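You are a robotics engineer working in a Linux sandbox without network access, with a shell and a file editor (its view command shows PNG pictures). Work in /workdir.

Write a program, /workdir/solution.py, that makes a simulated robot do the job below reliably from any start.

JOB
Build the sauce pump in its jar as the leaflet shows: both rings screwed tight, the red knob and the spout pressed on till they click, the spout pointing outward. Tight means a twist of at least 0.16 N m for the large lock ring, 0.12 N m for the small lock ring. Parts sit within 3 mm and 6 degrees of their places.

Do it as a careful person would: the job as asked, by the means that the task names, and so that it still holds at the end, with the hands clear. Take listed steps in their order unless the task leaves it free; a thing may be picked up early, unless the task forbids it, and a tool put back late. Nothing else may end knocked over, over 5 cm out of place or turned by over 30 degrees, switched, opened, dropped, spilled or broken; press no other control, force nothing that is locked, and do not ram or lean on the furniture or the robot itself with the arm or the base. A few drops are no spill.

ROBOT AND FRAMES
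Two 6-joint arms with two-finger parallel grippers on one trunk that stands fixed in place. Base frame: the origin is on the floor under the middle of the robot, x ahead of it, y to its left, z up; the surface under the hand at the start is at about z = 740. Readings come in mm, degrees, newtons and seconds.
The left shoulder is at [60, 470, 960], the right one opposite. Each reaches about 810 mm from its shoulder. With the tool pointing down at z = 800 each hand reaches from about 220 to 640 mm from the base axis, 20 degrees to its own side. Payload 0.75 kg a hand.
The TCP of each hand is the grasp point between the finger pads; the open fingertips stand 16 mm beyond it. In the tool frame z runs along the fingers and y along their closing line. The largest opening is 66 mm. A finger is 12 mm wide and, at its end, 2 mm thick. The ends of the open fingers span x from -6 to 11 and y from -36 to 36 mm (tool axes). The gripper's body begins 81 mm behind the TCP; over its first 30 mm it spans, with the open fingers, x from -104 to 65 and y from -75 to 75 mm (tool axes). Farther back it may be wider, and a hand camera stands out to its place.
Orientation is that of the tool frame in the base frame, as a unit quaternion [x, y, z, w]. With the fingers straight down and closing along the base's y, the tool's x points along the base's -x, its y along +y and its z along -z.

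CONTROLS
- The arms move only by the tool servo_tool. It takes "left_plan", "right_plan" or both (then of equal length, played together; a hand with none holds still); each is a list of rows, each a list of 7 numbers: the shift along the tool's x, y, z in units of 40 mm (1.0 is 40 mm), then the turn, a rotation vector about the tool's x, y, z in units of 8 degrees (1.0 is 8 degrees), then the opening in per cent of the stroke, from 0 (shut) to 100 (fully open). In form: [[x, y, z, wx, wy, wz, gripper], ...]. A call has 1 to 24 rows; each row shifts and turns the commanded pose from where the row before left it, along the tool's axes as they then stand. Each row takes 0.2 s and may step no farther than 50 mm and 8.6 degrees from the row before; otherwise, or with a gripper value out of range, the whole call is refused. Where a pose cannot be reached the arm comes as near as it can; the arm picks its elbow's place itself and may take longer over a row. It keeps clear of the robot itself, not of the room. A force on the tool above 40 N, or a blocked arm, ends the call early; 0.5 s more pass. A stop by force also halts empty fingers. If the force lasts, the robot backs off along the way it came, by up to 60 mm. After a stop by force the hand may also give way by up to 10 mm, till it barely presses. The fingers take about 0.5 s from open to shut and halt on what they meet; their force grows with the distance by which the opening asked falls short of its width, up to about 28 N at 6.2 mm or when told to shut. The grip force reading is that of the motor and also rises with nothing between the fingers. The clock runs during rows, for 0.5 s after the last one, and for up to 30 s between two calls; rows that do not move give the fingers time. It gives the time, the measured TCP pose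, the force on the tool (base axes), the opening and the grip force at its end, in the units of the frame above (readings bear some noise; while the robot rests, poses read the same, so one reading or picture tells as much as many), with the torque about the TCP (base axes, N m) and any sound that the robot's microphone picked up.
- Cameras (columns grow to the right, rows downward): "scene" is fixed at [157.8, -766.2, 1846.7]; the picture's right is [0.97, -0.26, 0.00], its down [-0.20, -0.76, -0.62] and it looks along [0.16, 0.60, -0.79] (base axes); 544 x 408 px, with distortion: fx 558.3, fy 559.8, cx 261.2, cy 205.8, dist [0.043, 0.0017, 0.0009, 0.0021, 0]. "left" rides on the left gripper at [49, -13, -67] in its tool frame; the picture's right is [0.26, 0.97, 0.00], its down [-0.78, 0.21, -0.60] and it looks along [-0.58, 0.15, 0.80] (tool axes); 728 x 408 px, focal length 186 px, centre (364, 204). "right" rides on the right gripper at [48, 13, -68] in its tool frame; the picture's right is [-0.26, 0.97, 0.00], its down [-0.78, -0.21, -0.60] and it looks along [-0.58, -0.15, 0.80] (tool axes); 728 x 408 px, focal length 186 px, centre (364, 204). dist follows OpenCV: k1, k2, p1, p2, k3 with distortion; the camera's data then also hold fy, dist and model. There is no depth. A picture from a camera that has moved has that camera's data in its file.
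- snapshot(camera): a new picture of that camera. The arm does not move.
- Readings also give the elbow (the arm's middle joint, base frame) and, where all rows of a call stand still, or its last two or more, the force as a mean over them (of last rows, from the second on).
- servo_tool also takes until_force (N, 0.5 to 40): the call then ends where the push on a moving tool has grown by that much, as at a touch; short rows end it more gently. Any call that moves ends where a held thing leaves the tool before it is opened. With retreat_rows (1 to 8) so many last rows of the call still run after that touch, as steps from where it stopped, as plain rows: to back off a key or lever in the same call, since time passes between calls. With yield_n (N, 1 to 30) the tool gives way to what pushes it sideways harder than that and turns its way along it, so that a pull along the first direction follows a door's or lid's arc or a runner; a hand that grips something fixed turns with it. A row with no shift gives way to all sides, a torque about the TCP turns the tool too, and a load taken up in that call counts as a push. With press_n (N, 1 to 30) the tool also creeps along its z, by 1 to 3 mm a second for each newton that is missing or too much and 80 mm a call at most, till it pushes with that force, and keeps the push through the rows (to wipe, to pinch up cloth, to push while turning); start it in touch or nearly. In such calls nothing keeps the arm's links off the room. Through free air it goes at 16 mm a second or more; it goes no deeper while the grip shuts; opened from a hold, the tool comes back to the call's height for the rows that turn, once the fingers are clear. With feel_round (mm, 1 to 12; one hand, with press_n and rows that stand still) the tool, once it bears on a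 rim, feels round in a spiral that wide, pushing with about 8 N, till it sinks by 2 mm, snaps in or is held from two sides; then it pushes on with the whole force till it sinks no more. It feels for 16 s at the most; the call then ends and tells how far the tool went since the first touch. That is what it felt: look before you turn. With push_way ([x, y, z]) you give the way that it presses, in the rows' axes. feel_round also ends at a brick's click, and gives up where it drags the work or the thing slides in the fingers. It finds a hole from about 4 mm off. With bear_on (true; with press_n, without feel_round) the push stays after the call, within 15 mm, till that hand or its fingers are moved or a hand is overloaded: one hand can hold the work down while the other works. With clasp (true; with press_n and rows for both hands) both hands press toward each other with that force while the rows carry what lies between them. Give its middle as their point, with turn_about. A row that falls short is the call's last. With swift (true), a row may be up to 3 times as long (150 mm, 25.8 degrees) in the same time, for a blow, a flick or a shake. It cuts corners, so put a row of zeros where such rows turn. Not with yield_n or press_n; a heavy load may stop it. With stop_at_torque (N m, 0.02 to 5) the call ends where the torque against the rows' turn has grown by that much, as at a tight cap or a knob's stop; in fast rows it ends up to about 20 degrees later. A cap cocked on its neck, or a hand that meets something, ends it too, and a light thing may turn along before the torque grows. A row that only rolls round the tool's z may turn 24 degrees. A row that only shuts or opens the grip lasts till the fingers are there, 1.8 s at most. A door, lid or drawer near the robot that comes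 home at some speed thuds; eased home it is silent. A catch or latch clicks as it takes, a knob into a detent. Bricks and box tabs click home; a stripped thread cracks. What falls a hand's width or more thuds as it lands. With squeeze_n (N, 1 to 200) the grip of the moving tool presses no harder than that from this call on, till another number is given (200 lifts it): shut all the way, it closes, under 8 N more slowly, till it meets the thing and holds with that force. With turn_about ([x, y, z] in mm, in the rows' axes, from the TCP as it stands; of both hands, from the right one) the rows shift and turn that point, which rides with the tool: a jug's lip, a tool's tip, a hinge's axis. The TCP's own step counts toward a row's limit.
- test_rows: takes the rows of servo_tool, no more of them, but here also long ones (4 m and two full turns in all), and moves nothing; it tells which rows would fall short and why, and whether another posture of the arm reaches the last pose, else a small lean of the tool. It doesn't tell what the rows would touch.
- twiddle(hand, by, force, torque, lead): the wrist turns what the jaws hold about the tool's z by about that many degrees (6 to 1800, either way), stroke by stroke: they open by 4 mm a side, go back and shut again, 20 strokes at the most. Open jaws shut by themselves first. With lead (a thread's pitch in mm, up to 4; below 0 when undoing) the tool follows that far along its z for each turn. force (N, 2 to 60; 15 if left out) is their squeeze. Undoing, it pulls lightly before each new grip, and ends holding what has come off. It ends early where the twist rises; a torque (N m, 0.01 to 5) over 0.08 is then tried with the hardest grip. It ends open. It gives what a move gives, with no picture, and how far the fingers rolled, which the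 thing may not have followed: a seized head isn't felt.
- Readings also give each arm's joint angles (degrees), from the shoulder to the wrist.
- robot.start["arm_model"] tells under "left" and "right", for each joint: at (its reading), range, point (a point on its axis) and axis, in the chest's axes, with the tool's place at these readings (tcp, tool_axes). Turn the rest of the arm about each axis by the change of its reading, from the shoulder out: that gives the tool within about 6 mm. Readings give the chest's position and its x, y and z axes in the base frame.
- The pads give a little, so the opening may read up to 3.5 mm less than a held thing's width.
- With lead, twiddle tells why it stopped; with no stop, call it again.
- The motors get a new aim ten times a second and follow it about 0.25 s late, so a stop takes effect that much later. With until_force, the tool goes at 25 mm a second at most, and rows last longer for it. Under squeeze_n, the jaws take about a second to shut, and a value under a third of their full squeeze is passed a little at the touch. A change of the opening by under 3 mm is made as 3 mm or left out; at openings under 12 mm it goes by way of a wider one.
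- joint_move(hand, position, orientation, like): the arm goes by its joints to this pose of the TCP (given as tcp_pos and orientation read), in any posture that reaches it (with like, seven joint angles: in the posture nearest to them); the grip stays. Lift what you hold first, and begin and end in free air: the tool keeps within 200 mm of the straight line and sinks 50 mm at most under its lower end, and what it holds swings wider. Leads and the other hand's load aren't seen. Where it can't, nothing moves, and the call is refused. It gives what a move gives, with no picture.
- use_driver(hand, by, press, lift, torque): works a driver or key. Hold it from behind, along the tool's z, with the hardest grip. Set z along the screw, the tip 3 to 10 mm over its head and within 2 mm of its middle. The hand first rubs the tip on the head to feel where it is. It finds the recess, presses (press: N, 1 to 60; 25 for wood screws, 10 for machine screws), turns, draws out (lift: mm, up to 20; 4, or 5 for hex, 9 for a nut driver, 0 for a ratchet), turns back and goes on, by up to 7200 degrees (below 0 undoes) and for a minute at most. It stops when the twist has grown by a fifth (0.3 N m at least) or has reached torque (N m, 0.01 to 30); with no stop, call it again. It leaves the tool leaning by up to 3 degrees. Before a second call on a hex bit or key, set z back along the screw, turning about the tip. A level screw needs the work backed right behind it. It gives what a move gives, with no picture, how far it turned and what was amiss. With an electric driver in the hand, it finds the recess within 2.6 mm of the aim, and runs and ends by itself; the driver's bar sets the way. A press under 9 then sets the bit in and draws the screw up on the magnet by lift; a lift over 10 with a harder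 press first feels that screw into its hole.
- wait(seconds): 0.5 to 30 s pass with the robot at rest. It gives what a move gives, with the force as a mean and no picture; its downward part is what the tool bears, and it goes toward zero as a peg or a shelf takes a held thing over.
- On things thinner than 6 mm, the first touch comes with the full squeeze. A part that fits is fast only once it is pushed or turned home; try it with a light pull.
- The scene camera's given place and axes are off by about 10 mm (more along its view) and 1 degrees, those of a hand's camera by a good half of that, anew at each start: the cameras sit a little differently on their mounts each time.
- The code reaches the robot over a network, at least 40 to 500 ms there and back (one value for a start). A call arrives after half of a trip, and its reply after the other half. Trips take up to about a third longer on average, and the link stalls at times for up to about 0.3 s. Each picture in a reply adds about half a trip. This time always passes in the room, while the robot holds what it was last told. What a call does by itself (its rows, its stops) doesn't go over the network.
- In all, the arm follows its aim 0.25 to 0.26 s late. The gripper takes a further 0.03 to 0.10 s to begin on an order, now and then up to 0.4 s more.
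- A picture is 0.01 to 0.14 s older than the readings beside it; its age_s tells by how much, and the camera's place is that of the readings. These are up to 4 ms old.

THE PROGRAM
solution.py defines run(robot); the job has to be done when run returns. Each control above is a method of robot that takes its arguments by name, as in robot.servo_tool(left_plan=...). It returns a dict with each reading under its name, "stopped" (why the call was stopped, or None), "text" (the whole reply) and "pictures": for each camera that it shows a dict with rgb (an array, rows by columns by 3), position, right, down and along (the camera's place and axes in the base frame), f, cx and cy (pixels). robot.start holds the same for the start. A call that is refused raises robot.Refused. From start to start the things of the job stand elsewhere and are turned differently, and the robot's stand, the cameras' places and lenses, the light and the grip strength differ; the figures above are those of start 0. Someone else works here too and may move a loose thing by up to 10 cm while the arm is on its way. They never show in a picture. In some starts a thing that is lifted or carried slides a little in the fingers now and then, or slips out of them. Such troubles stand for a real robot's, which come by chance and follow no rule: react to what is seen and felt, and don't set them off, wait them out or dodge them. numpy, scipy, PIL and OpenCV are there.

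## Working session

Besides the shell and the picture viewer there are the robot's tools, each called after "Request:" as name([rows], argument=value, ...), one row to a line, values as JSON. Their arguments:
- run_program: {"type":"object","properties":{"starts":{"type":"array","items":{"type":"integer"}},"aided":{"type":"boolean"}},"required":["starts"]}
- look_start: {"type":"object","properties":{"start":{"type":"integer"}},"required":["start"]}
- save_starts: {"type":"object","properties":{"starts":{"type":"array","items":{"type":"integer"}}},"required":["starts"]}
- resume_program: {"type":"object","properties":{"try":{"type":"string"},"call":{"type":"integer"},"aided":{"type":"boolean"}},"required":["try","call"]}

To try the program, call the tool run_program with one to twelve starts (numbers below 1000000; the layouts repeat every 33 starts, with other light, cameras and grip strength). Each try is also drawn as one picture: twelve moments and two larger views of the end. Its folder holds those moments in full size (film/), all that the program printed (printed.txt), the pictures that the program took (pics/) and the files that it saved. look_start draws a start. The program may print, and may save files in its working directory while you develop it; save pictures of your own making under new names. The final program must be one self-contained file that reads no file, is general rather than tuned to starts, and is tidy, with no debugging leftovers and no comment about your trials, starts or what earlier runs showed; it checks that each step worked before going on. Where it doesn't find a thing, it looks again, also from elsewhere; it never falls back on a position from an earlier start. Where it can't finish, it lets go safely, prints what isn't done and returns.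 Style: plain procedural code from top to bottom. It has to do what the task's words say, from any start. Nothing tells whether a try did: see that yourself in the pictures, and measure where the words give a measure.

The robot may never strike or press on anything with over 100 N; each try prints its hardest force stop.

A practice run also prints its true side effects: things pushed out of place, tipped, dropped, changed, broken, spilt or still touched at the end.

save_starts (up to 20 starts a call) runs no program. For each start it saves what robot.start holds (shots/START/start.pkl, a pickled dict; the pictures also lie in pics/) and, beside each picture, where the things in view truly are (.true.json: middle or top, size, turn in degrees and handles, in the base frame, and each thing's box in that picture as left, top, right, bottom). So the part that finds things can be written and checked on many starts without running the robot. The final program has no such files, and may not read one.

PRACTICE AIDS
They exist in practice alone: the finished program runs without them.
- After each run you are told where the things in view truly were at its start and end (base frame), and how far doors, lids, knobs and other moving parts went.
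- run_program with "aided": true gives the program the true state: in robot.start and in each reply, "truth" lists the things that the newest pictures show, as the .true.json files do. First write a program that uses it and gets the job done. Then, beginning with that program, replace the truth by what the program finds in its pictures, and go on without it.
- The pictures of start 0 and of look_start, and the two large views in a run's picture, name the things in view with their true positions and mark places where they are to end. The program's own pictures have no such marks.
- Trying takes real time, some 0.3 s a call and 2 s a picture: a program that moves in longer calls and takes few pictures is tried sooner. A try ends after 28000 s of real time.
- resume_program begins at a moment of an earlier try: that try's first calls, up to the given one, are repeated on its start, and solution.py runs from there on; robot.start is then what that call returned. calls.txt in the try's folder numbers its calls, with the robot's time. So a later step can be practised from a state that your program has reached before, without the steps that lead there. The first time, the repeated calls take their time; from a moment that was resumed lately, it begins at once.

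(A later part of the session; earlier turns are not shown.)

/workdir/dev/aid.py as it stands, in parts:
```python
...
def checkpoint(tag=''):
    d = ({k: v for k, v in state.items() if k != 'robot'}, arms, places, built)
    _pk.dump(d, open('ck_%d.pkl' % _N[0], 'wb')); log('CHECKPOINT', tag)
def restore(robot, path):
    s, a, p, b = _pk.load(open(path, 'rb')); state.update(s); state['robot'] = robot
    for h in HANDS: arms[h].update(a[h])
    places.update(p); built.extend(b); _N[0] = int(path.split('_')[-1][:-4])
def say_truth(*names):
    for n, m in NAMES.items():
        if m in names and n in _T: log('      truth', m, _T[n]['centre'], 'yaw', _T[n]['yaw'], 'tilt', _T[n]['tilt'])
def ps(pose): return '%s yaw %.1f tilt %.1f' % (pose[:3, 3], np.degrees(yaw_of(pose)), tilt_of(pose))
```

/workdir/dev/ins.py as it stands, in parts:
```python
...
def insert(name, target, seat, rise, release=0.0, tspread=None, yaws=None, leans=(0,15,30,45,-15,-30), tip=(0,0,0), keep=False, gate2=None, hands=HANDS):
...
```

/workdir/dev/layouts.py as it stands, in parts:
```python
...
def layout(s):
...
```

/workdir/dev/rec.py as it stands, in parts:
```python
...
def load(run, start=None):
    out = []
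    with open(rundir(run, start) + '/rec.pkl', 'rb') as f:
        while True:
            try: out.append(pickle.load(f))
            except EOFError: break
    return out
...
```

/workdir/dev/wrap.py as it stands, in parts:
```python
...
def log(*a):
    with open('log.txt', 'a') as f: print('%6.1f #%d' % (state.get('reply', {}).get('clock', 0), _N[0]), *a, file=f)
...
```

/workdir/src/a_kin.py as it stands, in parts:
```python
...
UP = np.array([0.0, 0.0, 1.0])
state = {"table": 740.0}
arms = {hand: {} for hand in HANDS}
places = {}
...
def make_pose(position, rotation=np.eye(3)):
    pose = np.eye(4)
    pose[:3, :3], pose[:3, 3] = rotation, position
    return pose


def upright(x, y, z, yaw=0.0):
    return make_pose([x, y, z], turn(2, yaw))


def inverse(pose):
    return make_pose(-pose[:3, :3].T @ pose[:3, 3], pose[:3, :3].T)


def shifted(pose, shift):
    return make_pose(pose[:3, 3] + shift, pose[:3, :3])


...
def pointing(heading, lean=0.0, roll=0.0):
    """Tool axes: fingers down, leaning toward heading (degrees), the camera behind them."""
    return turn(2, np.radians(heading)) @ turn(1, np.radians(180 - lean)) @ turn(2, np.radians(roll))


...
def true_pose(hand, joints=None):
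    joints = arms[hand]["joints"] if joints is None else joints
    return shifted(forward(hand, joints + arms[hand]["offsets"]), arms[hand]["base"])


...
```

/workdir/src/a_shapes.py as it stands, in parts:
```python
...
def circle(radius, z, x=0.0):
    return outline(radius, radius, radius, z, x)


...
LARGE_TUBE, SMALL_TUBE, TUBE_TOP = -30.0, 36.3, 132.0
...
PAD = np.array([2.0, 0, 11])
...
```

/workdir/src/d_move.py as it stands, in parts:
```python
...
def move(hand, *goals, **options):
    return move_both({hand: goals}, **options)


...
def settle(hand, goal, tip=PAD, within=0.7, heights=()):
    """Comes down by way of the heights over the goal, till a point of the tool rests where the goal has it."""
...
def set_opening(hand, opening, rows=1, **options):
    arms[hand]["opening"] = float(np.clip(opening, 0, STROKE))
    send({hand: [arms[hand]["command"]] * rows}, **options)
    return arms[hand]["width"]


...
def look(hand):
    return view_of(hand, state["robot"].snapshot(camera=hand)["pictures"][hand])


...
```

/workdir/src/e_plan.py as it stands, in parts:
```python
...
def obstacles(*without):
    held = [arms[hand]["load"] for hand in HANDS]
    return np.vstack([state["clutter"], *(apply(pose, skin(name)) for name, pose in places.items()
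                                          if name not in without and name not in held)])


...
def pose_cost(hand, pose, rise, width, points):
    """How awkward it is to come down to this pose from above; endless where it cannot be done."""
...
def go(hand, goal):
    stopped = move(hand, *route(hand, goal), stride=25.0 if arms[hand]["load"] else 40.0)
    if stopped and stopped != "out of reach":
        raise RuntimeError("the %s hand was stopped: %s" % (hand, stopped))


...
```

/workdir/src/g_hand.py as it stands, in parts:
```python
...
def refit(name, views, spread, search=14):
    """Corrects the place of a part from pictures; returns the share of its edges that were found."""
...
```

```bash
cd /workdir; cat dev/build.sh dev/wrap.py dev/aid.py dev/ins.py dev/e10.py dev/show.py dev/zoom.py
```

```text
#!/bin/sh
cd /workdir; cat src/[a-y]_*.py dev/wrap.py dev/aid.py dev/ins.py "$1" > solution.py; python3 -m py_compile solution.py
import pickle as _pk, time as _time, traceback as _tb
np.set_printoptions(precision=2, suppress=True, linewidth=200)
def log(*a):
    with open('log.txt', 'a') as f: print('%6.1f #%d' % (state.get('reply', {}).get('clock', 0), _N[0]), *a, file=f)
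_N = [0]; _T = {}; TAG = ['']
def _keep(r, name, kw):
    d = dict(r); d['tag'] = TAG[0]; d['call'] = (name, kw); d['n'] = _N[0]
    d['arms'] = {h: {k: v for k, v in arms[h].items() } for h in HANDS}; d['places'] = dict(places); d['built'] = list(built)
    with open('rec.pkl', 'ab') as f: _pk.dump(d, f)
    seen = set()
    for t in r.get('truth') or []:
        n = t['name'] + (' 2' if t['name'] in seen else ''); seen.add(t['name']); _T[n] = t
class _Proxy:
    def __init__(s, robot):
        s._r = robot; s.start = robot.start; s.Refused = robot.Refused; _keep(robot.start, 'start', {})
    def __getattr__(s, name):
        def call(**kw):
            r = getattr(s._r, name)(**kw); _N[0] += 1; _keep(r, name, kw)
            extra = [l for l in r['text'].split('\n') if l and not l.startswith(('left_', 'right_', 'clock', 'chest', 'left joints', 'right joints'))]
            if name != 'snapshot' and (extra or r['stopped']): log('   >>', name, r['stopped'], extra)
            return r
        return call
def run(robot):
    t = _time.time()
    try: main(_Proxy(robot))
    except Exception:
        log(_tb.format_exc()); print(_tb.format_exc()[-600:])
    log('real time', round(_time.time() - t))
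import os as _os
NAMES = {'pump jar': 'jar', 'pump body': 'body', 'large valve ball': 'large ball', 'small valve ball': 'small ball', 'pump spring': 'spring',
         'piston rod': 'rod', 'pump lid': 'lid', 'guide bush': 'bush', 'portion collar': 'first collar', 'portion collar 2': 'second collar',
         'large lock ring': 'large ring', 'small lock ring': 'small ring', 'plunger knob': 'knob', 'pump spout': 'spout'}
def truth_places(T):
    clutter = [np.zeros((0, 3))]
    for n, t in T.items():
        c = np.array(t['centre'], float); yaw = np.radians(t['yaw'])
        if n in NAMES:
            m = NAMES[n]
            places[m] = upright(c[0], c[1], 740, 0 if m in ROUND else yaw)
            if m == 'spout':
                R = turn(2, yaw) @ turn(0, np.radians(t['tilt'])); places[m] = make_pose(c - R @ [31, 0, 33], R)
        elif max(t['size']) < 200:
            g = np.stack(np.meshgrid(*[np.linspace(-s / 2, s / 2, int(s / 8) + 2) for s in t['size']]), -1).reshape(-1, 3)
            clutter.append(apply(upright(*c, yaw), g))
    state['clutter'] = np.vstack(clutter)
def checkpoint(tag=''):
    d = ({k: v for k, v in state.items() if k != 'robot'}, arms, places, built)
    _pk.dump(d, open('ck_%d.pkl' % _N[0], 'wb')); log('CHECKPOINT', tag)
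def restore(robot, path):
    s, a, p, b = _pk.load(open(path, 'rb')); state.update(s); state['robot'] = robot
    for h in HANDS: arms[h].update(a[h])
    places.update(p); built.extend(b); _N[0] = int(path.split('_')[-1][:-4])
def say_truth(*names):
    for n, m in NAMES.items():
        if m in names and n in _T: log('      truth', m, _T[n]['centre'], 'yaw', _T[n]['yaw'], 'tilt', _T[n]['tilt'])
def ps(pose): return '%s yaw %.1f tilt %.1f' % (pose[:3, 3], np.degrees(yaw_of(pose)), tilt_of(pose))
def press(hand, force, rows=6, **kw):
    way = true_pose(hand)[:3, :3].T @ -UP
    row = [0.0] * 6 + [100 * arms[hand]['opening'] / STROKE]
    r = take_readings(state['robot'].servo_tool(**{hand + '_plan': [row] * rows}, press_n=force, push_way=way.tolist(), **kw)); forget_command(hand)
    return r
def retruth(name):
    keep = dict(places); c = state['clutter']; truth_places(_T); new = places[name]; places.update(keep); state['clutter'] = c
    if np.linalg.norm(new[:3,3] - keep[name][:3,3]) > 12: places[name] = new
def insert(name, target, seat, rise, release=0.0, tspread=None, yaws=None, leans=(0,15,30,45,-15,-30), tip=(0,0,0), keep=False, gate2=None, hands=HANDS):
    retruth(name)
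    base = places[target] @ seat
    goals = turns_of(base) if name in ROUND else [base @ upright(0,0,0,a) for a in (yaws or [0])]
    way = plan(name, places[name], goals, rise, leans, hands)
    hand = way['hand']; seat = inverse(places[target]) @ way['goal']
    pick(name, way); TAG[0] = 'put ' + name
    def at(h):
        P = places[target] @ seat
        return tool_for(hand, upright(*(P[:3,3] + h * UP), yaw_of(P)))
    go(hand, viewpoint(hand, at(rise + HOVER), target))
    v = [look(hand)]
    sp = tspread or [3,3,1.5,0,0,0.02]
    refit(target, v, sp); refit_load(hand, v, 6)
    move(hand, at(rise + 15), stride=15)
    v += [look(hand)]
    refit(target, v, np.array(sp)/3, 0); refit_load(hand, v[1:], 0)
    rel = lambda: inverse(places[target] @ seat) @ places[name]
    gate = gate2 or rise
    settle(hand, at(gate + 4), apply(arms[hand]['grip'], tip), within=0.6, heights=(5,) if not gate2 else (rise - gate + 3, 12, 5))
    log('   hover', ps(rel())); say_truth(name, target)
    for h in [gate - 9, release] if gate - 9 > release else [release]:
        st = move(hand, aim_at(hand, at(h), apply(arms[hand]['grip'], tip)), stride=8, free=False)
        log('   down to', h, st, ps(rel()), 'force', arms[hand]['force']); look(hand); say_truth(name, target)
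        if h == gate - 9 and rel()[2,3] > gate - 3.5:
            press(hand, 10, feel_round=4); log('   felt', ps(rel())); say_truth(name, target)
    if keep: return hand, way, rel
    let_go(hand, way['width']); look(hand); say_truth(name, target); built.append(name)
    places[name] = places[target] @ seat
    checkpoint(name)
def push(hand, name, forces, rel):
    anchor = true_pose(hand)
    for f in forces:
        move(hand, shifted(anchor, (true_pose(hand)[2,3] - anchor[2,3]) * UP), push=f)
        log('pushed', f, ps(rel()), arms[hand]['force']); heard = state['reply'].get('heard'); v = [look(hand)]; say_truth(name)
        if heard: break
    move(hand, shifted(anchor, (true_pose(hand)[2,3] - anchor[2,3]) * UP), push=0.01); log('eased', ps(rel()), arms[hand]['force'])
def main(robot):
    restore(robot, '/workdir/runs/019_start0/ck_331.pkl')
    hand, way, rel = insert('spout', 'body', upright(SMALL_TUBE,0,TUBE_TOP-16), 19, release=6, keep=True, leans=[s*l for s in (1,-1) for l in range(50,100,6)])
    checkpoint('spout in')
    push(hand, 'spout', (4, 8, 12, 16, 20, 24), rel)
    arms[hand]['load'] = None; set_opening(hand, 32, rows=2); move(hand, true_pose(hand) @ make_pose([0,0,-45]), stride=12); look(hand); say_truth('spout', 'jar')
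    places['spout'] = places['body'] @ upright(SMALL_TUBE,0,TUBE_TOP-16)
    checkpoint('spout')
    hand, way, rel = insert('knob', 'rod', upright(0,0,103.5), 14, release=6, keep=True, tspread=[0.7,0.7,0.7,0.015,0.015,0])
    checkpoint('knob on')
    push(hand, 'knob', (4, 8, 12, 16, 20, 24), rel)
    let_go(hand, 40); look(hand); say_truth('knob', 'rod'); checkpoint('knob')
    P = arms[hand]['command'] @ make_pose([0,0,-10])
    for k in range(2):
        take_readings(robot.joint_move(hand=hand, position=P[:3,3].tolist(), orientation=Rotation.from_matrix(P[:3,:3]).as_quat().tolist(), like=state['reply'][hand + '_joint angles']))
        arms[hand]['command'] = P; log('jm', np.degrees(joints_for(hand, P) - arms[hand]['joints']), np.degrees(arms[hand]['lag']))
        go(hand, home_pose(hand)); log('jm', np.degrees(joints_for(hand, arms[hand]['command']) - arms[hand]['joints'])); P = arms[hand]['command']
"""show.py run start n1 n2 ... [-r raw] [-z zoom radius px] : pictures with the model as it stood after them"""
from offl import *
def restore_at(R,i):
    r=R[i]
    for h in HANDS: arms[h].update(r['arms'][h])
    places.clear(); places.update(r.get('places',{}))
def view_at(R,n,after=False):
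    i=[k for k,r in enumerate(R) if r['n']==n][0]
    restore_at(R,i); state['reply']=[r for r in R[:i+1] if 'clock' in r][-1]
    for h in HANDS:
        arms[h].setdefault('base',np.zeros(3)); arms[h]['width']=state['reply'][h+'_grip_width']
    h=[c for c in R[i]['pictures'] if c!='scene'][0]
    if after and i+1<len(R) and 'places' in R[i+1]: places.update(R[i+1]['places'])
    return view_of(h,R[i]['pictures'][h])
def overlay(v,raw=False,k=2,box=(170,0,570,330),names=None):
    x0,y0,x1,y1=box; im=cv2.resize(v['rgb'][y0:y1,x0:x1],None,fx=k,fy=k,interpolation=cv2.INTER_CUBIC); im=(255*(im/255.)**.7).astype(np.uint8)
    if not raw:
        for nm in names or places:
            P=places[nm]
            if np.linalg.norm(P[:3,3]-v['pose'][:3,3])>330: continue
            e=visible_edges(SHAPES[nm],P,v,[nm])
            for p in (project(v,apply(P,e[:,:3]))-[x0,y0]+.5)*k-.5: cv2.circle(im,(int(p[0]*16),int(p[1]*16)),14,(255,0,255),-1,cv2.LINE_AA,4)
    return im
if __name__=='__main__':
    a=sys.argv[1:]; R=load(int(a[0]),int(a[1])); ns=[int(x) for x in a[2:] if x.isdigit()]
    box=(0,0,728,408) if '-f' in a else (240,100,520,330) if '-z' in a else (170,40,590,408); k=1 if '-f' in a else 2.5 if '-z' in a else 1.7
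    ims=[overlay(view_at(R,n,True),'-r' in a,k,box) for n in ns]
    montage(ims,min(len(ims),2),'/workdir/tmp/o.png',labels=ns)
"""zoom.py run start name radius n1 n2 ... [-r] : crops round a part"""
from show import *
a=sys.argv[1:]; R=load(int(a[0]),int(a[1])); name=a[2].split('@')[0]; rad=float(a[3]); ns=[int(x) for x in a[4:] if x.isdigit()]; ims=[]
for n in ns:
    v=view_at(R,n,True); P=places[name]; c=apply(P,eval(a[2].split('@')[1]) if '@' in a[2] else SHAPES[name]['middle'])
    im,M=crop(v,c,rad,450,.6)
    if '-r' not in a:
        for nm,Q in places.items():
            if np.linalg.norm(Q[:3,3]-c)<200:
                for p in project(v,apply(Q,visible_edges(SHAPES[nm],Q,v,[nm])[:,:3]))@M[:,:2].T+M[:,2]:
                    if abs(p).max()<999: cv2.circle(im,(int(p[0]*16),int(p[1]*16)),16,(255,0,255),-1,cv2.LINE_AA,4)
    ims.append(im)
montage(ims,min(3,len(ims)),'/workdir/tmp/o.png',labels=ns)
```

```bash
cd /workdir; cat dev/offl.py dev/rec.py; tail -60 runs/023_start0/log.txt; ls runs/023_start0 runs/012_start0 | head -60; ls shots/0 shots/0/pics
```

```text
import sys, time; sys.path.insert(0,'/workdir/dev')
from rec import *
import glob
for _f in sorted(glob.glob('/workdir/src/[a-y]_*.py')): exec(compile(open(_f).read(),_f,'exec'),globals())
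np.set_printoptions(precision=2, suppress=True, linewidth=200)
def old_views(R, usecam=False):
    out=[]; last=None
    for h in HANDS:
        arms[h].update(shoulder=np.array([60.,470 if h=='left' else -470,960]),offsets=np.zeros(6),base=np.zeros(3))
        arms[h]['given mount']=arms[h]['mount']=inverse(read_pose(R[0],h))@camera_pose(R[0]['pictures'][h])
        ms=[inverse(read_pose(R[i-1],h))@camera_pose(r['pictures'][h]) for i,r in enumerate(R) if i and h in r['pictures'] and 'clock' in R[i-1]]
        arms[h]['given mount']=arms[h]['mount']=make_pose(np.median([m[:3,3] for m in ms],0),Rotation.from_matrix([m[:3,:3] for m in ms]).mean().as_matrix())
    for r in R:
        if 'clock' in r: last=r
        for h,p in r['pictures'].items():
            if h=='scene': continue
            T=camera_pose(p)@inverse(arms[h]['given mount'])
            if not usecam: T[:3,3]=last[h+'_tcp_pos']
            out.append(place_view(dict(hand=h,rgb=p['rgb'],f=p['f'],centre=np.array([p['cx']-.5,p['cy']-.5]),joints=joints_for(h,T),tag=r['tag'],things={},truth=r.get('truth'),width=last[h+'_grip_width'])))
    return out
def check_marks(V,truth):
    E=[]
    for t in truth:
        if t['name'] not in ('portion collar','plunger knob','guide bush'): continue
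        c=np.array(t['centre']); c[2]=np.mean(t['foot_top_z']); A=np.zeros((3,3));b=np.zeros(3);n=0
        for v in V:
            im=v['rgb'].astype(float); r,g,bl=im[...,0],im[...,1],im[...,2]
            m={'portion collar':(r>g*1.02)&(g>bl*1.9)&(g>r*.6)&(r>60),'plunger knob':(r>1.7*g)&(r>50),'guide bush':(bl>g*1.15)&(bl>1.5*r)&(bl>30)}[t['name']]
            u=project(v,c); k,lab,st,ce=cv2.connectedComponentsWithStats(m.astype(np.uint8))
            if k<2 or not(30<u[0]<700 and 20<u[1]<150): continue
            i=1+np.argmin(np.linalg.norm(ce[1:]-u,axis=1))
            if np.linalg.norm(ce[i]-u)>5 or st[i,4]<40: continue
            d=v['pose'][:3,:3]@pixel_rays(v,st[i,:2]+st[i,2:4]/2-.5); P=np.eye(3)-np.outer(d,d); A+=P;b+=P@v['pose'][:3,3];n+=1
        if n>3: E.append(np.linalg.solve(A,b)-c)
    return np.array(E)
REF={26:{'left':[.87,.02,.01,1.33,3.34,-1.44,-.93,-2.27,2.32,-.18,.11,-.33],'right':[1.54,.08,-.05,-.42,-3.52,2.48,-6.59,-.15,-.88,.57,-.65,.63]},
     0:{'left':[.03,-.15,-.11,-1.16,-.83,-1.74,-4.57,7.63,1.66,.55,-.26,-.4],'right':[.86,-.05,-.01,-3.36,.47,.47,-.06,-2.62,-3.93,.21,-.11,0]}}
def use_ref(s,V):
    for h in HANDS:
        v=np.array(REF[s][h],float); v[:6]=np.radians(v[:6]); v[9:]=np.radians(v[9:])
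        arms[h]['offsets']=v[:6]; arms[h]['mount']=arms[h]['given mount']@small_pose(v[6:])
    for v in V: place_view(v)
def crop(v,c,r,n=400,gamma=0.7):
    u=project(v,np.array(c,float)); d=np.linalg.norm(np.array(c)-v['pose'][:3,3]); R=r*v['f']/((np.array(c)-v['pose'][:3,3])@v['pose'][:3,2]); k=n/2/R
    M=np.array([[k,0,n/2-k*u[0]],[0,k,n/2-k*u[1]]])
    im=cv2.warpAffine(v['rgb'],M,(n,n),flags=cv2.INTER_CUBIC)
    return (255*(im/255.)**gamma).astype(np.uint8),M
def reset_cal():
    for h in HANDS: arms[h].update(offsets=np.zeros(6),base=np.zeros(3),mount=arms[h]['given mount'])
def show_cal():
    for h in HANDS:
        m=inverse(arms[h]['given mount'])@arms[h]['mount']
        print(' ',h[0],np.degrees(arms[h]['offsets']),m[:3,3],np.degrees(Rotation.from_matrix(m[:3,:3]).as_rotvec()))
class _Rob: pass
def new_views(R, cal=None):
    rob=_Rob(); rob.start=R[0]; start_arms(rob); out=[]
    if cal:
        for h in HANDS: arms[h].update(cal[h])
    for r in R:
        if 'clock' in r: take_readings(r)
        for h,p in r['pictures'].items():
            if h!='scene': out.append({**view_of(h,p),'tag':r['tag'],'truth':r.get('truth'),'n':r['n']})
    return out
import pickle, glob, numpy as np, cv2
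def rundir(run, start=None):
    return sorted(glob.glob(f'/workdir/runs/{run:03d}_start{"*" if start is None else start}'))[0]
def load(run, start=None):
    out = []
    with open(rundir(run, start) + '/rec.pkl', 'rb') as f:
        while True:
            try: out.append(pickle.load(f))
            except EOFError: break
    return out
def pics(recs):
    return [(r['tag'], c, p, r) for r in recs for c, p in r['pictures'].items()]
def montage(ims, cols, path, scale=1, labels=None):
    ims = [cv2.resize(i, None, fx=scale, fy=scale, interpolation=cv2.INTER_CUBIC) if scale != 1 else i.copy() for i in ims]
    h = max(i.shape[0] for i in ims); w = max(i.shape[1] for i in ims)
    W = np.zeros((h * -(-len(ims) // cols), w * cols, 3), np.uint8)
    for k, i in enumerate(ims):
        i = np.ascontiguousarray(i)
        if labels: cv2.putText(i, str(labels[k]), (3, 14), 0, 0.5, (255, 255, 0), 1)
        W[k // cols * h:k // cols * h + i.shape[0], k % cols * w:k % cols * w + i.shape[1]] = i
    cv2.imwrite(path, W[..., ::-1])
 586.1 #359 pushed 8 [0.62 0.3  3.22] yaw 0.2 tilt 0.7 [-0.4 -0.1 12.8]
 586.1 #360       truth spout [258.0, 62.0, 908.0] yaw -178.0 tilt 1
 587.1 #361 pushed 12 [ 0.43 -0.01  3.2 ] yaw -0.0 tilt 0.6 [-1.1 -2.3 16.9]
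 587.1 #362       truth spout [258.0, 62.0, 908.0] yaw -178.0 tilt 1
 588.2 #363 pushed 16 [0.31 0.11 3.13] yaw 0.1 tilt 0.8 [-0.8 -1.2 23.3]
 588.2 #364       truth spout [258.0, 62.0, 908.0] yaw -178.0 tilt 2
 589.3 #365 pushed 20 [-0.28  0.23  2.58] yaw 0.3 tilt 1.6 [-1.8 -2.4 26.2]
 589.3 #366       truth spout [258.0, 62.0, 907.0] yaw -178.0 tilt 2
 590.3 #367 pushed 24 [-0.44  0.16  2.53] yaw 0.2 tilt 1.6 [-2.1 -2.4 32.8]
 590.3 #368       truth spout [258.0, 62.0, 907.0] yaw -178.0 tilt 2
 591.6 #369 eased [ 0.62 -0.52  3.24] yaw 0.1 tilt 0.8 [-3.  -2.2  2.3]
 594.3 #372       truth jar [326.0, 63.0, 796.0] yaw -179.0 tilt 0
 594.3 #372       truth spout [259.0, 63.0, 906.0] yaw -178.0 tilt 0
 594.3 #372 CHECKPOINT spout
 594.3 #372 PICK knob right cost 9.0 [ 591.34 -113.66  760.03] yaw -135.0 tilt 150.0
 599.6 #374    refit knob [ 593.33 -115.72  741.08] yaw 0.0 tilt 0.0 moved [-0.67 -4.72  1.08] share 0.62 n 110
 600.9 #375       step 28.0 [-1.42  2.04 -0.29]
 601.9 #376       step 20.0 [ 0.16 -1.03  0.11]
 603.0 #377       step 5 [ 0.04 -0.56  0.18]
 604.0 #378       step 0 [ 0.28 -0.59  0.28]
 604.0 #378    at grasp, miss [ 0.28 -0.59  0.28]
 605.5 #379    width 38.9 27.9
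 606.8 #381    in hand knob [-1.    0.04 -0.85] [-0.04 -1.68  0.02] share 0.64 n 103
 606.8 #381       truth knob [595.0, -111.0, 775.0] yaw 93.0 tilt 0
 606.8 #381       mine [ 593.96 -115.97  766.35] yaw -0.3 tilt 1.3 width 38.9
 611.6 #383    refit rod [356.64  60.71 837.29] yaw -179.6 tilt 0.6 moved [-0.24 -0.06  0.15] share 0.59 n 28
 611.6 #383    in hand knob [-0.13 -0.07  0.16] [ 0.04 -0.07 -0.1 ] share 0.61 n 104
 612.9 #385    refit rod [356.66  60.71 837.3 ] yaw -179.6 tilt 0.6 moved [-0.02 -0.    0.01] share 0.54 n 54
 612.9 #385    in hand knob [ 0.01  0.04 -0.09] [-0.01 -0.09 -0.03] share 0.60 n 103
 614.0 #386       step 5 [ 0.72 -1.13 -1.7 ]
 615.0 #387       step 0 [ 1.38 -0.46  0.23]
 616.0 #388       settle [-1.23 -1.05 -0.37]
 617.0 #389       settle [-0.77 -0.28  2.34]
 617.9 #390       settle [0.9  0.79 1.61]
 618.9 #391       settle [0.78 0.5  0.61]
 618.9 #391    hover [ 0.84  0.45 18.61] yaw 0.3 tilt 0.5
 618.9 #391       truth rod [356.0, 63.0, 896.0] yaw 71.0 tilt 0
 618.9 #391       truth knob [358.0, 65.0, 969.0] yaw 108.0 tilt 1
 620.1 #392    down to 6 None [-0.6   0.03  5.2 ] yaw 0.2 tilt 0.8 force [1.1 2.  2.3]
 620.1 #393       truth rod [356.0, 63.0, 897.0] yaw 71.0 tilt 0
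 620.1 #393       truth knob [357.0, 64.0, 955.0] yaw 108.0 tilt 1
 620.1 #393 CHECKPOINT knob on
 621.1 #394 pushed 4 [-0.62 -0.03  4.2 ] yaw 0.2 tilt 0.8 [0.4 0.5 6.7]
 621.1 #395       truth knob [356.0, 64.0, 954.0] yaw 108.0 tilt 2
 622.2 #396 pushed 8 [-0.62 -0.37  3.46] yaw 0.2 tilt 1.1 [ 2.3  3.5 13.9]
 622.2 #397       truth knob [356.0, 64.0, 954.0] yaw 108.0 tilt 1
 623.2 #398 pushed 12 [-0.71 -0.66  3.26] yaw 0.2 tilt 1.1 [ 0.9  3.  16.3]
 623.2 #399       truth knob [356.0, 63.0, 954.0] yaw 108.0 tilt 1
 623.2 #400    >> servo_tool None ['heard: snap']
 624.3 #400 pushed 16 [-1.49 -1.6   2.12] yaw 0.3 tilt 1.5 [-1.5 -1.3 19.8]
 624.3 #401       truth knob [356.0, 62.0, 953.0] yaw 108.0 tilt 0
 625.4 #402 eased [ 0.04 -0.1   2.4 ] yaw 0.3 tilt 1.3 [-0.8 -1.4  3.4]
 627.9 #405       truth rod [356.0, 63.0, 896.0] yaw 71.0 tilt 0
 627.9 #405       truth knob [356.0, 63.0, 953.0] yaw 108.0 tilt 0
 627.9 #405 CHECKPOINT knob
 628.8 #406 jm [-0.09 -2.23  0.11  0.02 -0.06 -0.09] [ 0.02 -0.06 -0.39  0.13  0.17  0.15]
 632.0 #407 jm [-0.03 -0.93 -0.1   0.02  0.37  0.19]
 632.8 #408 jm [-0.05 -0.77 -0.14  0.02  0.26  0.04] [ 0.06 -0.61 -0.06  0.15 -0.01  0.08]
 633.8 #409 jm [ 0.14 -1.07  0.17  0.11 -0.23 -0.26]
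 633.8 #409 real time 156
runs/012_start0:
calls.txt
film
film.png
log.txt
pics
printed.txt
rec.pkl
solution.py

runs/023_start0:
calls.txt
ck_356.pkl
ck_372.pkl
ck_393.pkl
ck_405.pkl
film
film.png
log.txt
pics
printed.txt
rec.pkl
solution.py
shots/0:
pics
start.pkl

shots/0/pics:
000_left.json
000_left.png
000_left.true.json
000_right.json
000_right.png
000_right.true.json
000_scene.json
000_scene.png
000_scene.true.json
```

View /workdir/start0/pics/000_scene.png

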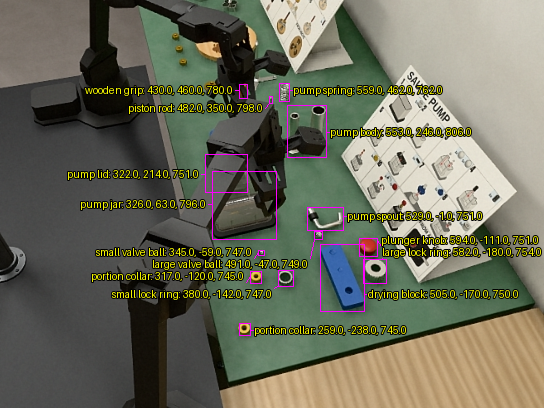

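View /workdir/runs/023_start0/film.png

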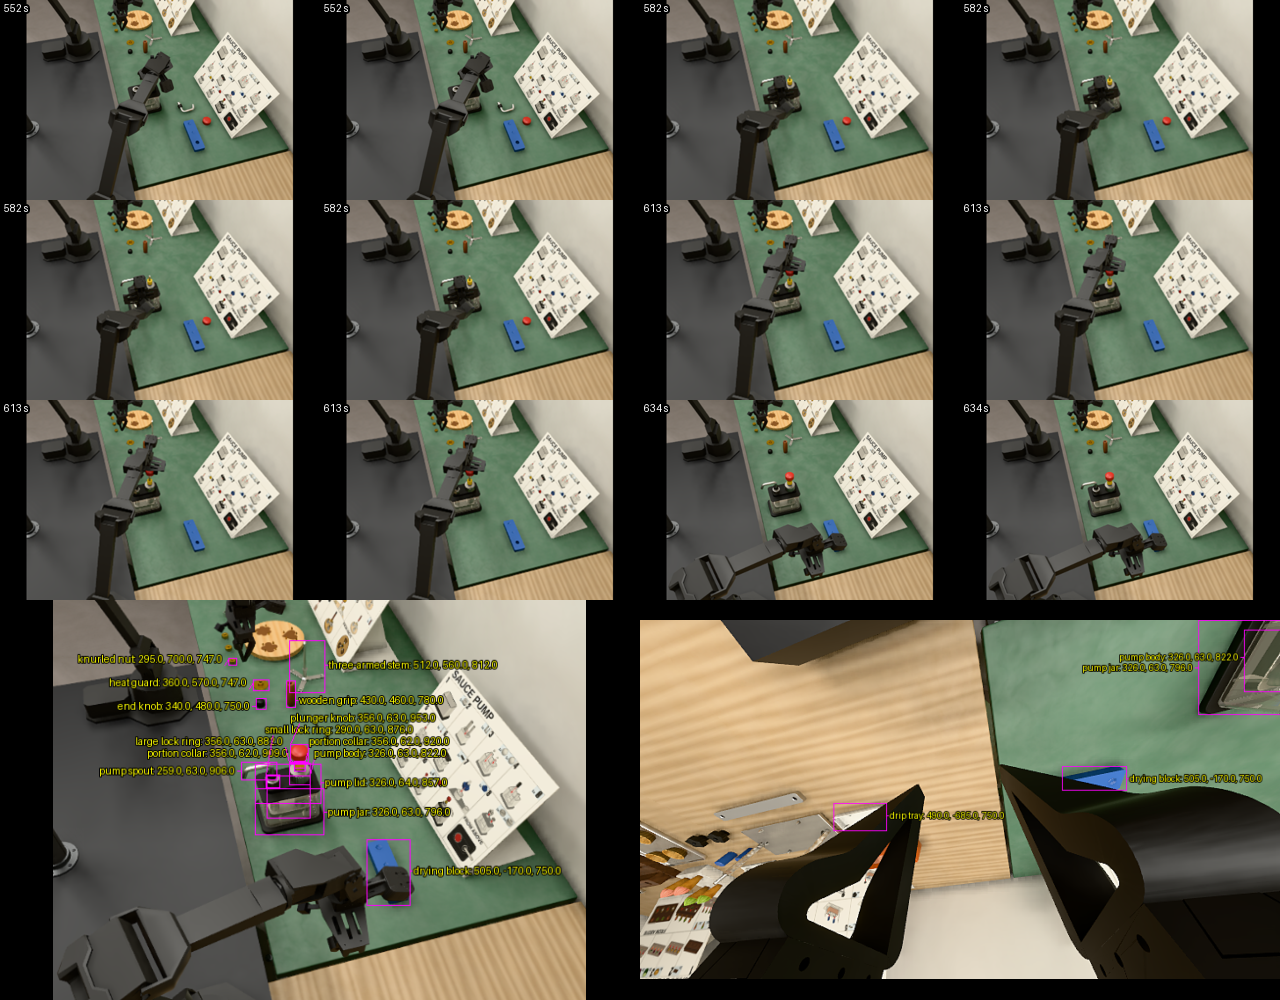

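```bash
cd /workdir; head -50 runs/023_start0/log.txt; python3 -c "
import json
for t in json.load(open('shots/0/pics/000_scene.true.json')): print(t)
" | cut -c1-330
```

```text
 552.2 #331 PICK spout right cost 19.9 [498.06  -3.17 761.42] yaw 96.0 tilt 153.0
 555.2 #333    refit spout [494.82  26.01 761.42] yaw 6.1 tilt 101.0 moved [-0.16  4.42  1.13] share 0.30 n 143
 556.3 #334       step 28.98533839442132 [-0.77  3.02  0.37]
 557.3 #335       step 20.98533839442132 [-0.69  0.25 -0.01]
 558.4 #336       step 5 [0.71 1.5  4.7 ]
 559.4 #337       step 0 [-0.78 -2.07 -3.8 ]
 560.4 #338       settle [-0.06  0.11 -0.63]
 560.4 #338    at grasp, miss [-0.06  0.11 -0.63]
 561.4 #339    width 21.5 28.1
 562.7 #341    in hand spout [-3.73 -0.02  0.65] [ 0.11 -0.44  0.33] share 0.30 n 125
 562.7 #341       truth spout [527.0, -2.0, 772.0] yaw 6.0 tilt 100
 562.7 #341       mine [493.56  22.4  780.84] yaw 5.9 tilt 100.2 width 21.5
 575.2 #345    refit body [326.5   58.99 755.56] yaw -179.4 tilt 0.0 moved [-0.01 -0.3   0.73] share 0.31 n 59
 575.2 #345    in hand spout [-0.56  0.17  0.91] [ 0.09 -0.86  0.02] share 0.41 n 123
 576.5 #347    refit body [326.49  58.78 755.66] yaw -179.4 tilt 0.0 moved [0.02 0.2  0.11] share 0.28 n 117
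 576.5 #347    in hand spout [-0.06  0.09  0.24] [0.   0.17 0.31] share 0.43 n 124
 577.6 #348       step 5 [ 0.3  -0.57  0.63]
 578.8 #349       step 0 [0.48 0.51 1.74]
 579.7 #350       settle [-1.12  0.45  0.64]
 580.7 #351       settle [-0.73  0.23 -0.58]
 581.7 #352       settle [ 0.24 -0.45  0.18]
 581.7 #352    hover [-0.23  0.45 23.18] yaw 0.1 tilt 0.3
 581.7 #352       truth body [326.0, 63.0, 822.0] yaw -180.0 tilt 0
 581.7 #352       truth spout [259.0, 62.0, 927.0] yaw -178.0 tilt 1
 582.9 #353    down to 10 None [-0.31 -0.51  8.74] yaw 0.2 tilt 0.3 force [-1.5 -3.   1.4]
 582.9 #354       truth body [326.0, 63.0, 822.0] yaw -180.0 tilt 0
 582.9 #354       truth spout [259.0, 63.0, 913.0] yaw -178.0 tilt 1
 583.9 #355    down to 6 None [ 0.21 -0.16  4.78] yaw 0.1 tilt 0.4 force [0.9 0.9 1. ]
 583.9 #356       truth body [326.0, 63.0, 822.0] yaw -180.0 tilt 0
 583.9 #356       truth spout [259.0, 62.0, 909.0] yaw -178.0 tilt 1
 583.9 #356 CHECKPOINT spout in
 585.0 #357 pushed 4 [0.67 0.18 3.38] yaw 0.2 tilt 0.5 [-0.3 -0.1  8.1]
 585.0 #358       truth spout [258.0, 62.0, 908.0] yaw -178.0 tilt 1
 586.1 #359 pushed 8 [0.62 0.3  3.22] yaw 0.2 tilt 0.7 [-0.4 -0.1 12.8]
 586.1 #360       truth spout [258.0, 62.0, 908.0] yaw -178.0 tilt 1
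 587.1 #361 pushed 12 [ 0.43 -0.01  3.2 ] yaw -0.0 tilt 0.6 [-1.1 -2.3 16.9]
 587.1 #362       truth spout [258.0, 62.0, 908.0] yaw -178.0 tilt 1
 588.2 #363 pushed 16 [0.31 0.11 3.13] yaw 0.1 tilt 0.8 [-0.8 -1.2 23.3]
 588.2 #364       truth spout [258.0, 62.0, 908.0] yaw -178.0 tilt 2
 589.3 #365 pushed 20 [-0.28  0.23  2.58] yaw 0.3 tilt 1.6 [-1.8 -2.4 26.2]
 589.3 #366       truth spout [258.0, 62.0, 907.0] yaw -178.0 tilt 2
 590.3 #367 pushed 24 [-0.44  0.16  2.53] yaw 0.2 tilt 1.6 [-2.1 -2.4 32.8]
 590.3 #368       truth spout [258.0, 62.0, 907.0] yaw -178.0 tilt 2
 591.6 #369 eased [ 0.62 -0.52  3.24] yaw 0.1 tilt 0.8 [-3.  -2.2  2.3]
 594.3 #372       truth jar [326.0, 63.0, 796.0] yaw -179.0 tilt 0
 594.3 #372       truth spout [259.0, 63.0, 906.0] yaw -178.0 tilt 0
 594.3 #372 CHECKPOINT spout
 594.3 #372 PICK knob right cost 9.0 [ 591.34 -113.66  760.03] yaw -135.0 tilt 150.0
 599.6 #374    refit knob [ 593.33 -115.72  741.08] yaw 0.0 tilt 0.0 moved [-0.67 -4.72  1.08] share 0.62 n 110
 600.9 #375       step 28.0 [-1.42  2.04 -0.29]
time_s
things
```

```bash
cd /workdir; cat > dev/e12.py <<'EOF'
def push(hand, name, forces, rel):
    anchor = true_pose(hand)
    for f in forces:
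        st = move(hand, shifted(anchor, (true_pose(hand)[2,3] - anchor[2,3]) * UP), push=f)
        log('pushed', f, st, ps(rel()), arms[hand]['force']); heard = state['reply'].get('heard'); v = [look(hand)]; say_truth(name)
        if heard or st: break
    move(hand, shifted(anchor, (true_pose(hand)[2,3] - anchor[2,3]) * UP), push=0.01); log('eased', ps(rel()), arms[hand]['force'])
def main(robot):
    restore(robot, '/workdir/runs/023_start0/ck_372.pkl')
    places['spout'] = places['body'] @ upright(SMALL_TUBE,0,TUBE_TOP-15)
    hand = 'right'
    best = None
    for hd in (0, 180):
        for lean in (0, 10, -10, 20, -20):
            R = pointing(hd, lean); g = make_pose(np.array([0,0,26]) - R @ PAD, R)
            c = pose_cost(hand, places['spout'] @ g, 50, 37, obstacles('spout')) + abs(lean) / 5
            log(hd, lean, c)
            if best is None or c < best[0]: best = (c, g)
    g = best[1]; arms[hand]['opening'] = 50
    move(hand, shifted(true_pose(hand), 50 * UP))
    go(hand, shifted(places['spout'] @ g, 65 * UP))
    refit('spout', [look(hand)], [1,1,1.5,0.01,0.01,0.05])
    settle(hand, places['spout'] @ g, within=0.8, heights=(40, 20, 5))
    log(set_opening(hand, 0)); look(hand); say_truth('spout')
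    grip = inverse(true_pose(hand)) @ places['spout']; arms[hand].update(load='spout', grip=grip)
    rel = lambda: inverse(places['body']) @ places['spout']
    checkpoint('held')
    push(hand, 'spout', (4, 8, 12, 16, 20, 24, 28), rel)
    arms[hand]['load'] = None; set_opening(hand, 40, rows=2); move(hand, shifted(true_pose(hand), 60 * UP), stride=12); look(hand); say_truth('spout', 'jar')
    checkpoint('end')
EOF
sh dev/build.sh dev/e12.py
```

```text
(no output)
```

Request:
resume_program(try="023_start0", call=372, aided=true)

```text
start 0: the program ran to its end; ended at 621 s after 27 calls; force stops 0; side effects: none; picture: runs/024_start0/film.png
truly, at the start (base frame, mm): pump jar middle [326.0, 63.0, 796.0], turned -179.0 degrees; pump body middle [553.0, 246.0, 806.0], turned -177.0 degrees; large valve ball middle [491.0, -47.0, 749.0], turned -145.0 degrees; small valve ball middle [345.0, -59.0, 747.0], turned 137.0 degrees; pump spring middle [559.0, 462.0, 762.0], turned -37.0 degrees; piston rod middle [482.0, 350.0, 798.0], turned 99.0 degrees; pump lid middle [322.0, 214.0, 751.0], turned -93.0 degrees; guide bush middle [326.0, 357.0, 751.0], turned -18.0 degrees; portion collar middle [317.0, -120.0, 745.0], turned -129.0 degrees; portion collar middle [259.0, -238.0, 745.0], turned 151.0 degrees; large lock ring middle [582.0, -180.0, 754.0], turned -37.0 degrees; small lock ring middle [380.0, -142.0, 747.0], turned -59.0 degrees; plunger knob middle [594.0, -111.0, 751.0], turned 93.0 degrees; pump spout middle [529.0, -1.0, 751.0], turned 6.0 degrees; drying block middle [505.0, -170.0, 750.0], turned -90.0 degrees; wooden grip middle [430.0, 460.0, 780.0], turned 90.0 degrees
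truly, at the end (base frame, mm): pump jar middle [326.0, 63.0, 796.0], turned -179.0 degrees; pump body middle [326.0, 63.0, 822.0], turned -180.0 degrees; piston rod middle [356.0, 63.0, 896.0], turned 71.0 degrees; pump lid middle [326.0, 64.0, 857.0], turned -180.0 degrees; guide bush middle [356.0, 63.0, 892.0], turned -6.0 degrees; portion collar middle [356.0, 63.0, 909.0], turned -53.0 degrees; portion collar middle [356.0, 63.0, 920.0], turned 91.0 degrees; large lock ring middle [356.0, 63.0, 882.0], turned 53.0 degrees; small lock ring middle [290.0, 63.0, 876.0], turned 45.0 degrees; plunger knob middle [594.0, -111.0, 751.0], turned 93.0 degrees; pump spout middle [259.0, 63.0, 905.0], turned -179.0 degrees; wooden grip middle [430.0, 460.0, 780.0], turned 90.0 degrees; end knob middle [340.0, 480.0, 750.0], turned 90.0 degrees; heat guard middle [360.0, 570.0, 747.0], turned 90.0 degrees; three-armed stem middle [512.0, 560.0, 812.0], turned -90.0 degrees; drying block middle [505.0, -170.0, 750.0], turned -90.0 degrees
```

```bash
cd /workdir; cat runs/024_start0/log.txt
```

```text
 594.3 #372 0 0 inf
 594.3 #372 0 10 inf
 594.3 #372 0 -10 6.781187363356633
 594.3 #372 0 20 inf
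 594.3 #372 0 -20 8.047318874367793
 594.3 #372 180 0 inf
 594.3 #372 180 10 6.643237799266303
 594.3 #372 180 -10 inf
 594.3 #372 180 20 7.82727051452399
 594.3 #372 180 -20 inf
 602.5 #376    refit spout [290.31  59.96 872.51] yaw -178.6 tilt 0.6 moved [-0.14 -1.55 -0.15] share 0.59 n 105
 604.0 #377       step 40 [-1.06  0.38 -7.52]
 605.1 #378       step 20 [-0.73  0.78  2.13]
 606.3 #379       step 5 [-0.49  0.65  0.53]
 607.3 #380       step 0 [0.03 1.   0.84]
 608.3 #381       settle [ 0.12 -0.22 -1.07]
 609.4 #382 21.5
 609.4 #383       truth spout [259.0, 62.0, 906.0] yaw -179.0 tilt 0
 609.4 #383 CHECKPOINT held
 610.5 #384 pushed 4 None [ 35.89  -1.57 116.47] yaw 0.7 tilt 0.6 [-1.3 -2.5  5.1]
 610.5 #385       truth spout [259.0, 62.0, 906.0] yaw -179.0 tilt 0
 611.6 #386 pushed 8 None [ 35.96  -1.57 116.35] yaw 0.6 tilt 0.5 [-3.2 -6.2  7.7]
 611.6 #387       truth spout [259.0, 62.0, 906.0] yaw -179.0 tilt 0
 612.6 #388 pushed 12 None [ 35.84  -1.28 116.14] yaw 0.6 tilt 0.7 [ 0.  -0.9 12.4]
 612.6 #389       truth spout [259.0, 62.0, 906.0] yaw -179.0 tilt 0
 613.7 #390 pushed 16 None [ 35.86  -1.07 115.95] yaw 0.6 tilt 0.5 [ 0.5 -2.4 16. ]
 613.7 #391       truth spout [259.0, 62.0, 906.0] yaw -179.0 tilt 0
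 614.8 #392 pushed 20 None [ 35.86  -1.17 115.75] yaw 0.6 tilt 0.5 [ 2.2  4.2 21.9]
 614.8 #393       truth spout [259.0, 62.0, 906.0] yaw -179.0 tilt 0
 614.8 #394    >> servo_tool None ['heard: snap']
 615.8 #394 pushed 24 None [ 36.03  -1.2  113.44] yaw 0.6 tilt 0.7 [ 0.2  1.2 20.6]
 615.8 #395       truth spout [259.0, 62.0, 905.0] yaw -179.0 tilt 0
 617.3 #396 eased [ 36.36  -0.86 113.64] yaw 0.7 tilt 0.4 [2.3 4.6 0.7]
 620.4 #399       truth jar [326.0, 63.0, 796.0] yaw -179.0 tilt 0
 620.4 #399       truth spout [259.0, 63.0, 905.0] yaw -179.0 tilt 0
 620.4 #399 CHECKPOINT end
 620.4 #399 real time 36
```

```bash
cd /workdir; cat dev/layouts.py; python3 - <<'EOF'
import json, numpy as np, glob
for s in range(33):
    T={}
    for c in ('scene','left','right'):
        seen=set()
        for t in json.load(open(f'/workdir/shots/{s}/pics/000_{c}.true.json'))['things']:
            n=t['name']+(' 2' if t['name'] in seen else ''); seen.add(t['name']); T.setdefault(n,t)
    j=T.get('pump jar')
    if not j: print(s,'nojar'); continue
    c=np.array(j['centre'][:2]); d=[np.linalg.norm(c-[60,y]) for y in (470,-470)]
    print(s, c, j['yaw'], np.round(d), len(T), 'block', T.get('drying block',{}).get('centre'), 'spout tilt', T.get('pump spout',{}).get('tilt'))
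print(j)
EOF
```

```text
import json, numpy as np
def layout(s):
    seen={}
    for c in ['scene','left','right']:
        for th in json.load(open(f'/workdir/shots/{s%33}/pics/000_{c}.true.json'))['things']:
            seen[(th['name'],tuple(th['centre']))]=th
    out={}
    for k,th in seen.items():
        n=k[0]
        if n in out: n+=' 2'
        out[n]=th
    return out
0 [326.  63.] -179.0 [486. 596.] 16 block [505.0, -170.0, 750.0] spout tilt 101
1 [552. 120.] -8.0 [604. 768.] 15 block [555.0, -120.0, 750.0] spout tilt 101
2 [ 420. -275.] 0.0 [827. 409.] 15 block [605.0, -170.0, 750.0] spout tilt 101
3 [517.  24.] 75.0 [639. 673.] 16 block [505.0, -170.0, 750.0] spout tilt 101
4 [448. -56.] -86.0 [654. 567.] 16 block [555.0, -270.0, 750.0] spout tilt 101
5 [485. -20.] -90.0 [649. 619.] 15 block [606.0, -196.0, 750.0] spout tilt 101
6 [539. -39.] -157.0 [699. 644.] 16 block [555.0, -220.0, 750.0] spout tilt 101
7 [517. -19.] 68.0 [669. 642.] 16 block [555.0, -220.0, 750.0] spout tilt 101
8 [436.  43.] -93.0 [569. 636.] 16 block [505.0, -170.0, 750.0] spout tilt 101
9 [595.  57.] 93.0 [676. 751.] 16 block [555.0, -170.0, 750.0] spout tilt 101
10 [462. -30.] -81.0 [642. 596.] 16 block [555.0, -220.0, 750.0] spout tilt 101
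11 [426. -29.] 90.0 [619. 573.] 15 block [524.0, -247.0, 750.0] spout tilt 36
12 [549.   8.] -167.0 [673. 684.] 16 block None spout tilt 101
13 [472. -30.] -87.0 [648. 603.] 16 block [555.0, -220.0, 750.0] spout tilt 101
14 [524. -38.] -86.0 [688. 634.] 15 block [555.0, -220.0, 750.0] spout tilt 101
15 [507. -34.] -97.0 [674. 624.] 16 block [555.0, -220.0, 750.0] spout tilt 101
16 [469. -87.] -87.0 [691. 560.] 15 block [555.0, -270.0, 750.0] spout tilt 101
17 [491. 133.] -152.0 [547. 741.] 16 block [492.0, -74.0, 750.0] spout tilt 101
18 [551.  24.] 121.0 [663. 697.] 15 block [605.0, -170.0, 750.0] spout tilt 101
19 [ 487. -128.] -85.0 [735. 547.] 16 block [555.0, -320.0, 750.0] spout tilt 101
20 [535.  16.] 170.0 [657. 680.] 16 block [555.0, -220.0, 750.0] spout tilt 101
21 [ 490. -133.] 90.0 [741. 546.] 16 block [605.0, -270.0, 750.0] spout tilt 101
22 [512. -92.] -5.0 [721. 589.] 16 block [505.0, -270.0, 750.0] spout tilt 101
23 [559.  74.] 2.0 [637. 738.] 15 block [491.0, -123.0, 750.0] spout tilt 101
24 [472.  20.] 76.0 [610. 640.] 16 block [555.0, -220.0, 750.0] spout tilt 101
25 [515. -39.] -92.0 [683. 627.] 16 block None spout tilt 101
26 [429. -35.] -88.0 [625. 570.] 16 block [505.0, -220.0, 750.0] spout tilt 101
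27 [526. -82.] -90.0 [722. 606.] 16 block [605.0, -270.0, 750.0] spout tilt 101
28 [490. -85.] -81.0 [702. 577.] 16 block [555.0, -270.0, 750.0] spout tilt 101
29 [ 574. -121.] -88.0 [783. 621.] 16 block [555.0, -320.0, 750.0] spout tilt 101
30 [521. -40.] 8.0 [687. 630.] 16 block [524.0, -282.0, 750.0] spout tilt 101
31 [626. -78.] -85.0 [788. 688.] 14 block None spout tilt 101
32 [443. -57.] 83.0 [651. 563.] 16 block [555.0, -320.0, 750.0] spout tilt 101
{'name': 'pump jar', 'centre': [443.0, -57.0, 796.0], 'size': [160.0, 110.0, 112.0], 'yaw': 83.0, 'tilt': 0, 'foot_top_z': [740.0, 852.0], 'box': [227, 185, 293, 266]}
```

```bash
cd /workdir; cat > dev/t20.py <<'EOF'
import sys; sys.path.insert(0,'/workdir/dev')
from layouts import *
import cv2
COL={'pump jar':(255,255,255),'pump body':(120,120,120),'pump lid':(60,60,60),'drying block':(255,120,0),'plunger knob':(0,0,255),'portion collar':(0,220,255),'portion collar 2':(0,220,255),'guide bush':(255,0,0),'pump spout':(255,0,255)}
ims=[]
for s in range(33):
    L=layout(s); im=np.full((200,400,3),(60,110,60),np.uint8)
    f=lambda x,y:(int((520-y)*.4),int((690-x)*.4))
    for y in (470,-470): cv2.circle(im,f(60,y),int(550*.4),(90,160,90),1)
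    for n,t in L.items():
        c=t['centre']; a=np.radians(t['yaw']); R=np.array([[np.cos(a),-np.sin(a)],[np.sin(a),np.cos(a)]])
        P=np.array([[1,1],[1,-1],[-1,-1],[-1,1]])*np.array(t['size'][:2])/2@R.T+c[:2]
        cv2.polylines(im,[np.array([f(*p) for p in P])],True,COL.get(n,(200,200,200) if n.split()[0] in('large','small','pump','piston') else (0,0,0)),1)
    cv2.putText(im,str(s),(3,14),0,.5,(0,255,255),1); ims.append(im)
ims+= [np.zeros_like(im)]*3
cv2.imwrite('/workdir/tmp/o.png',np.vstack([np.hstack(ims[i:i+4]) for i in range(0,36,4)]))
EOF
python3 dev/t20.py
```

```text
(no output)
```

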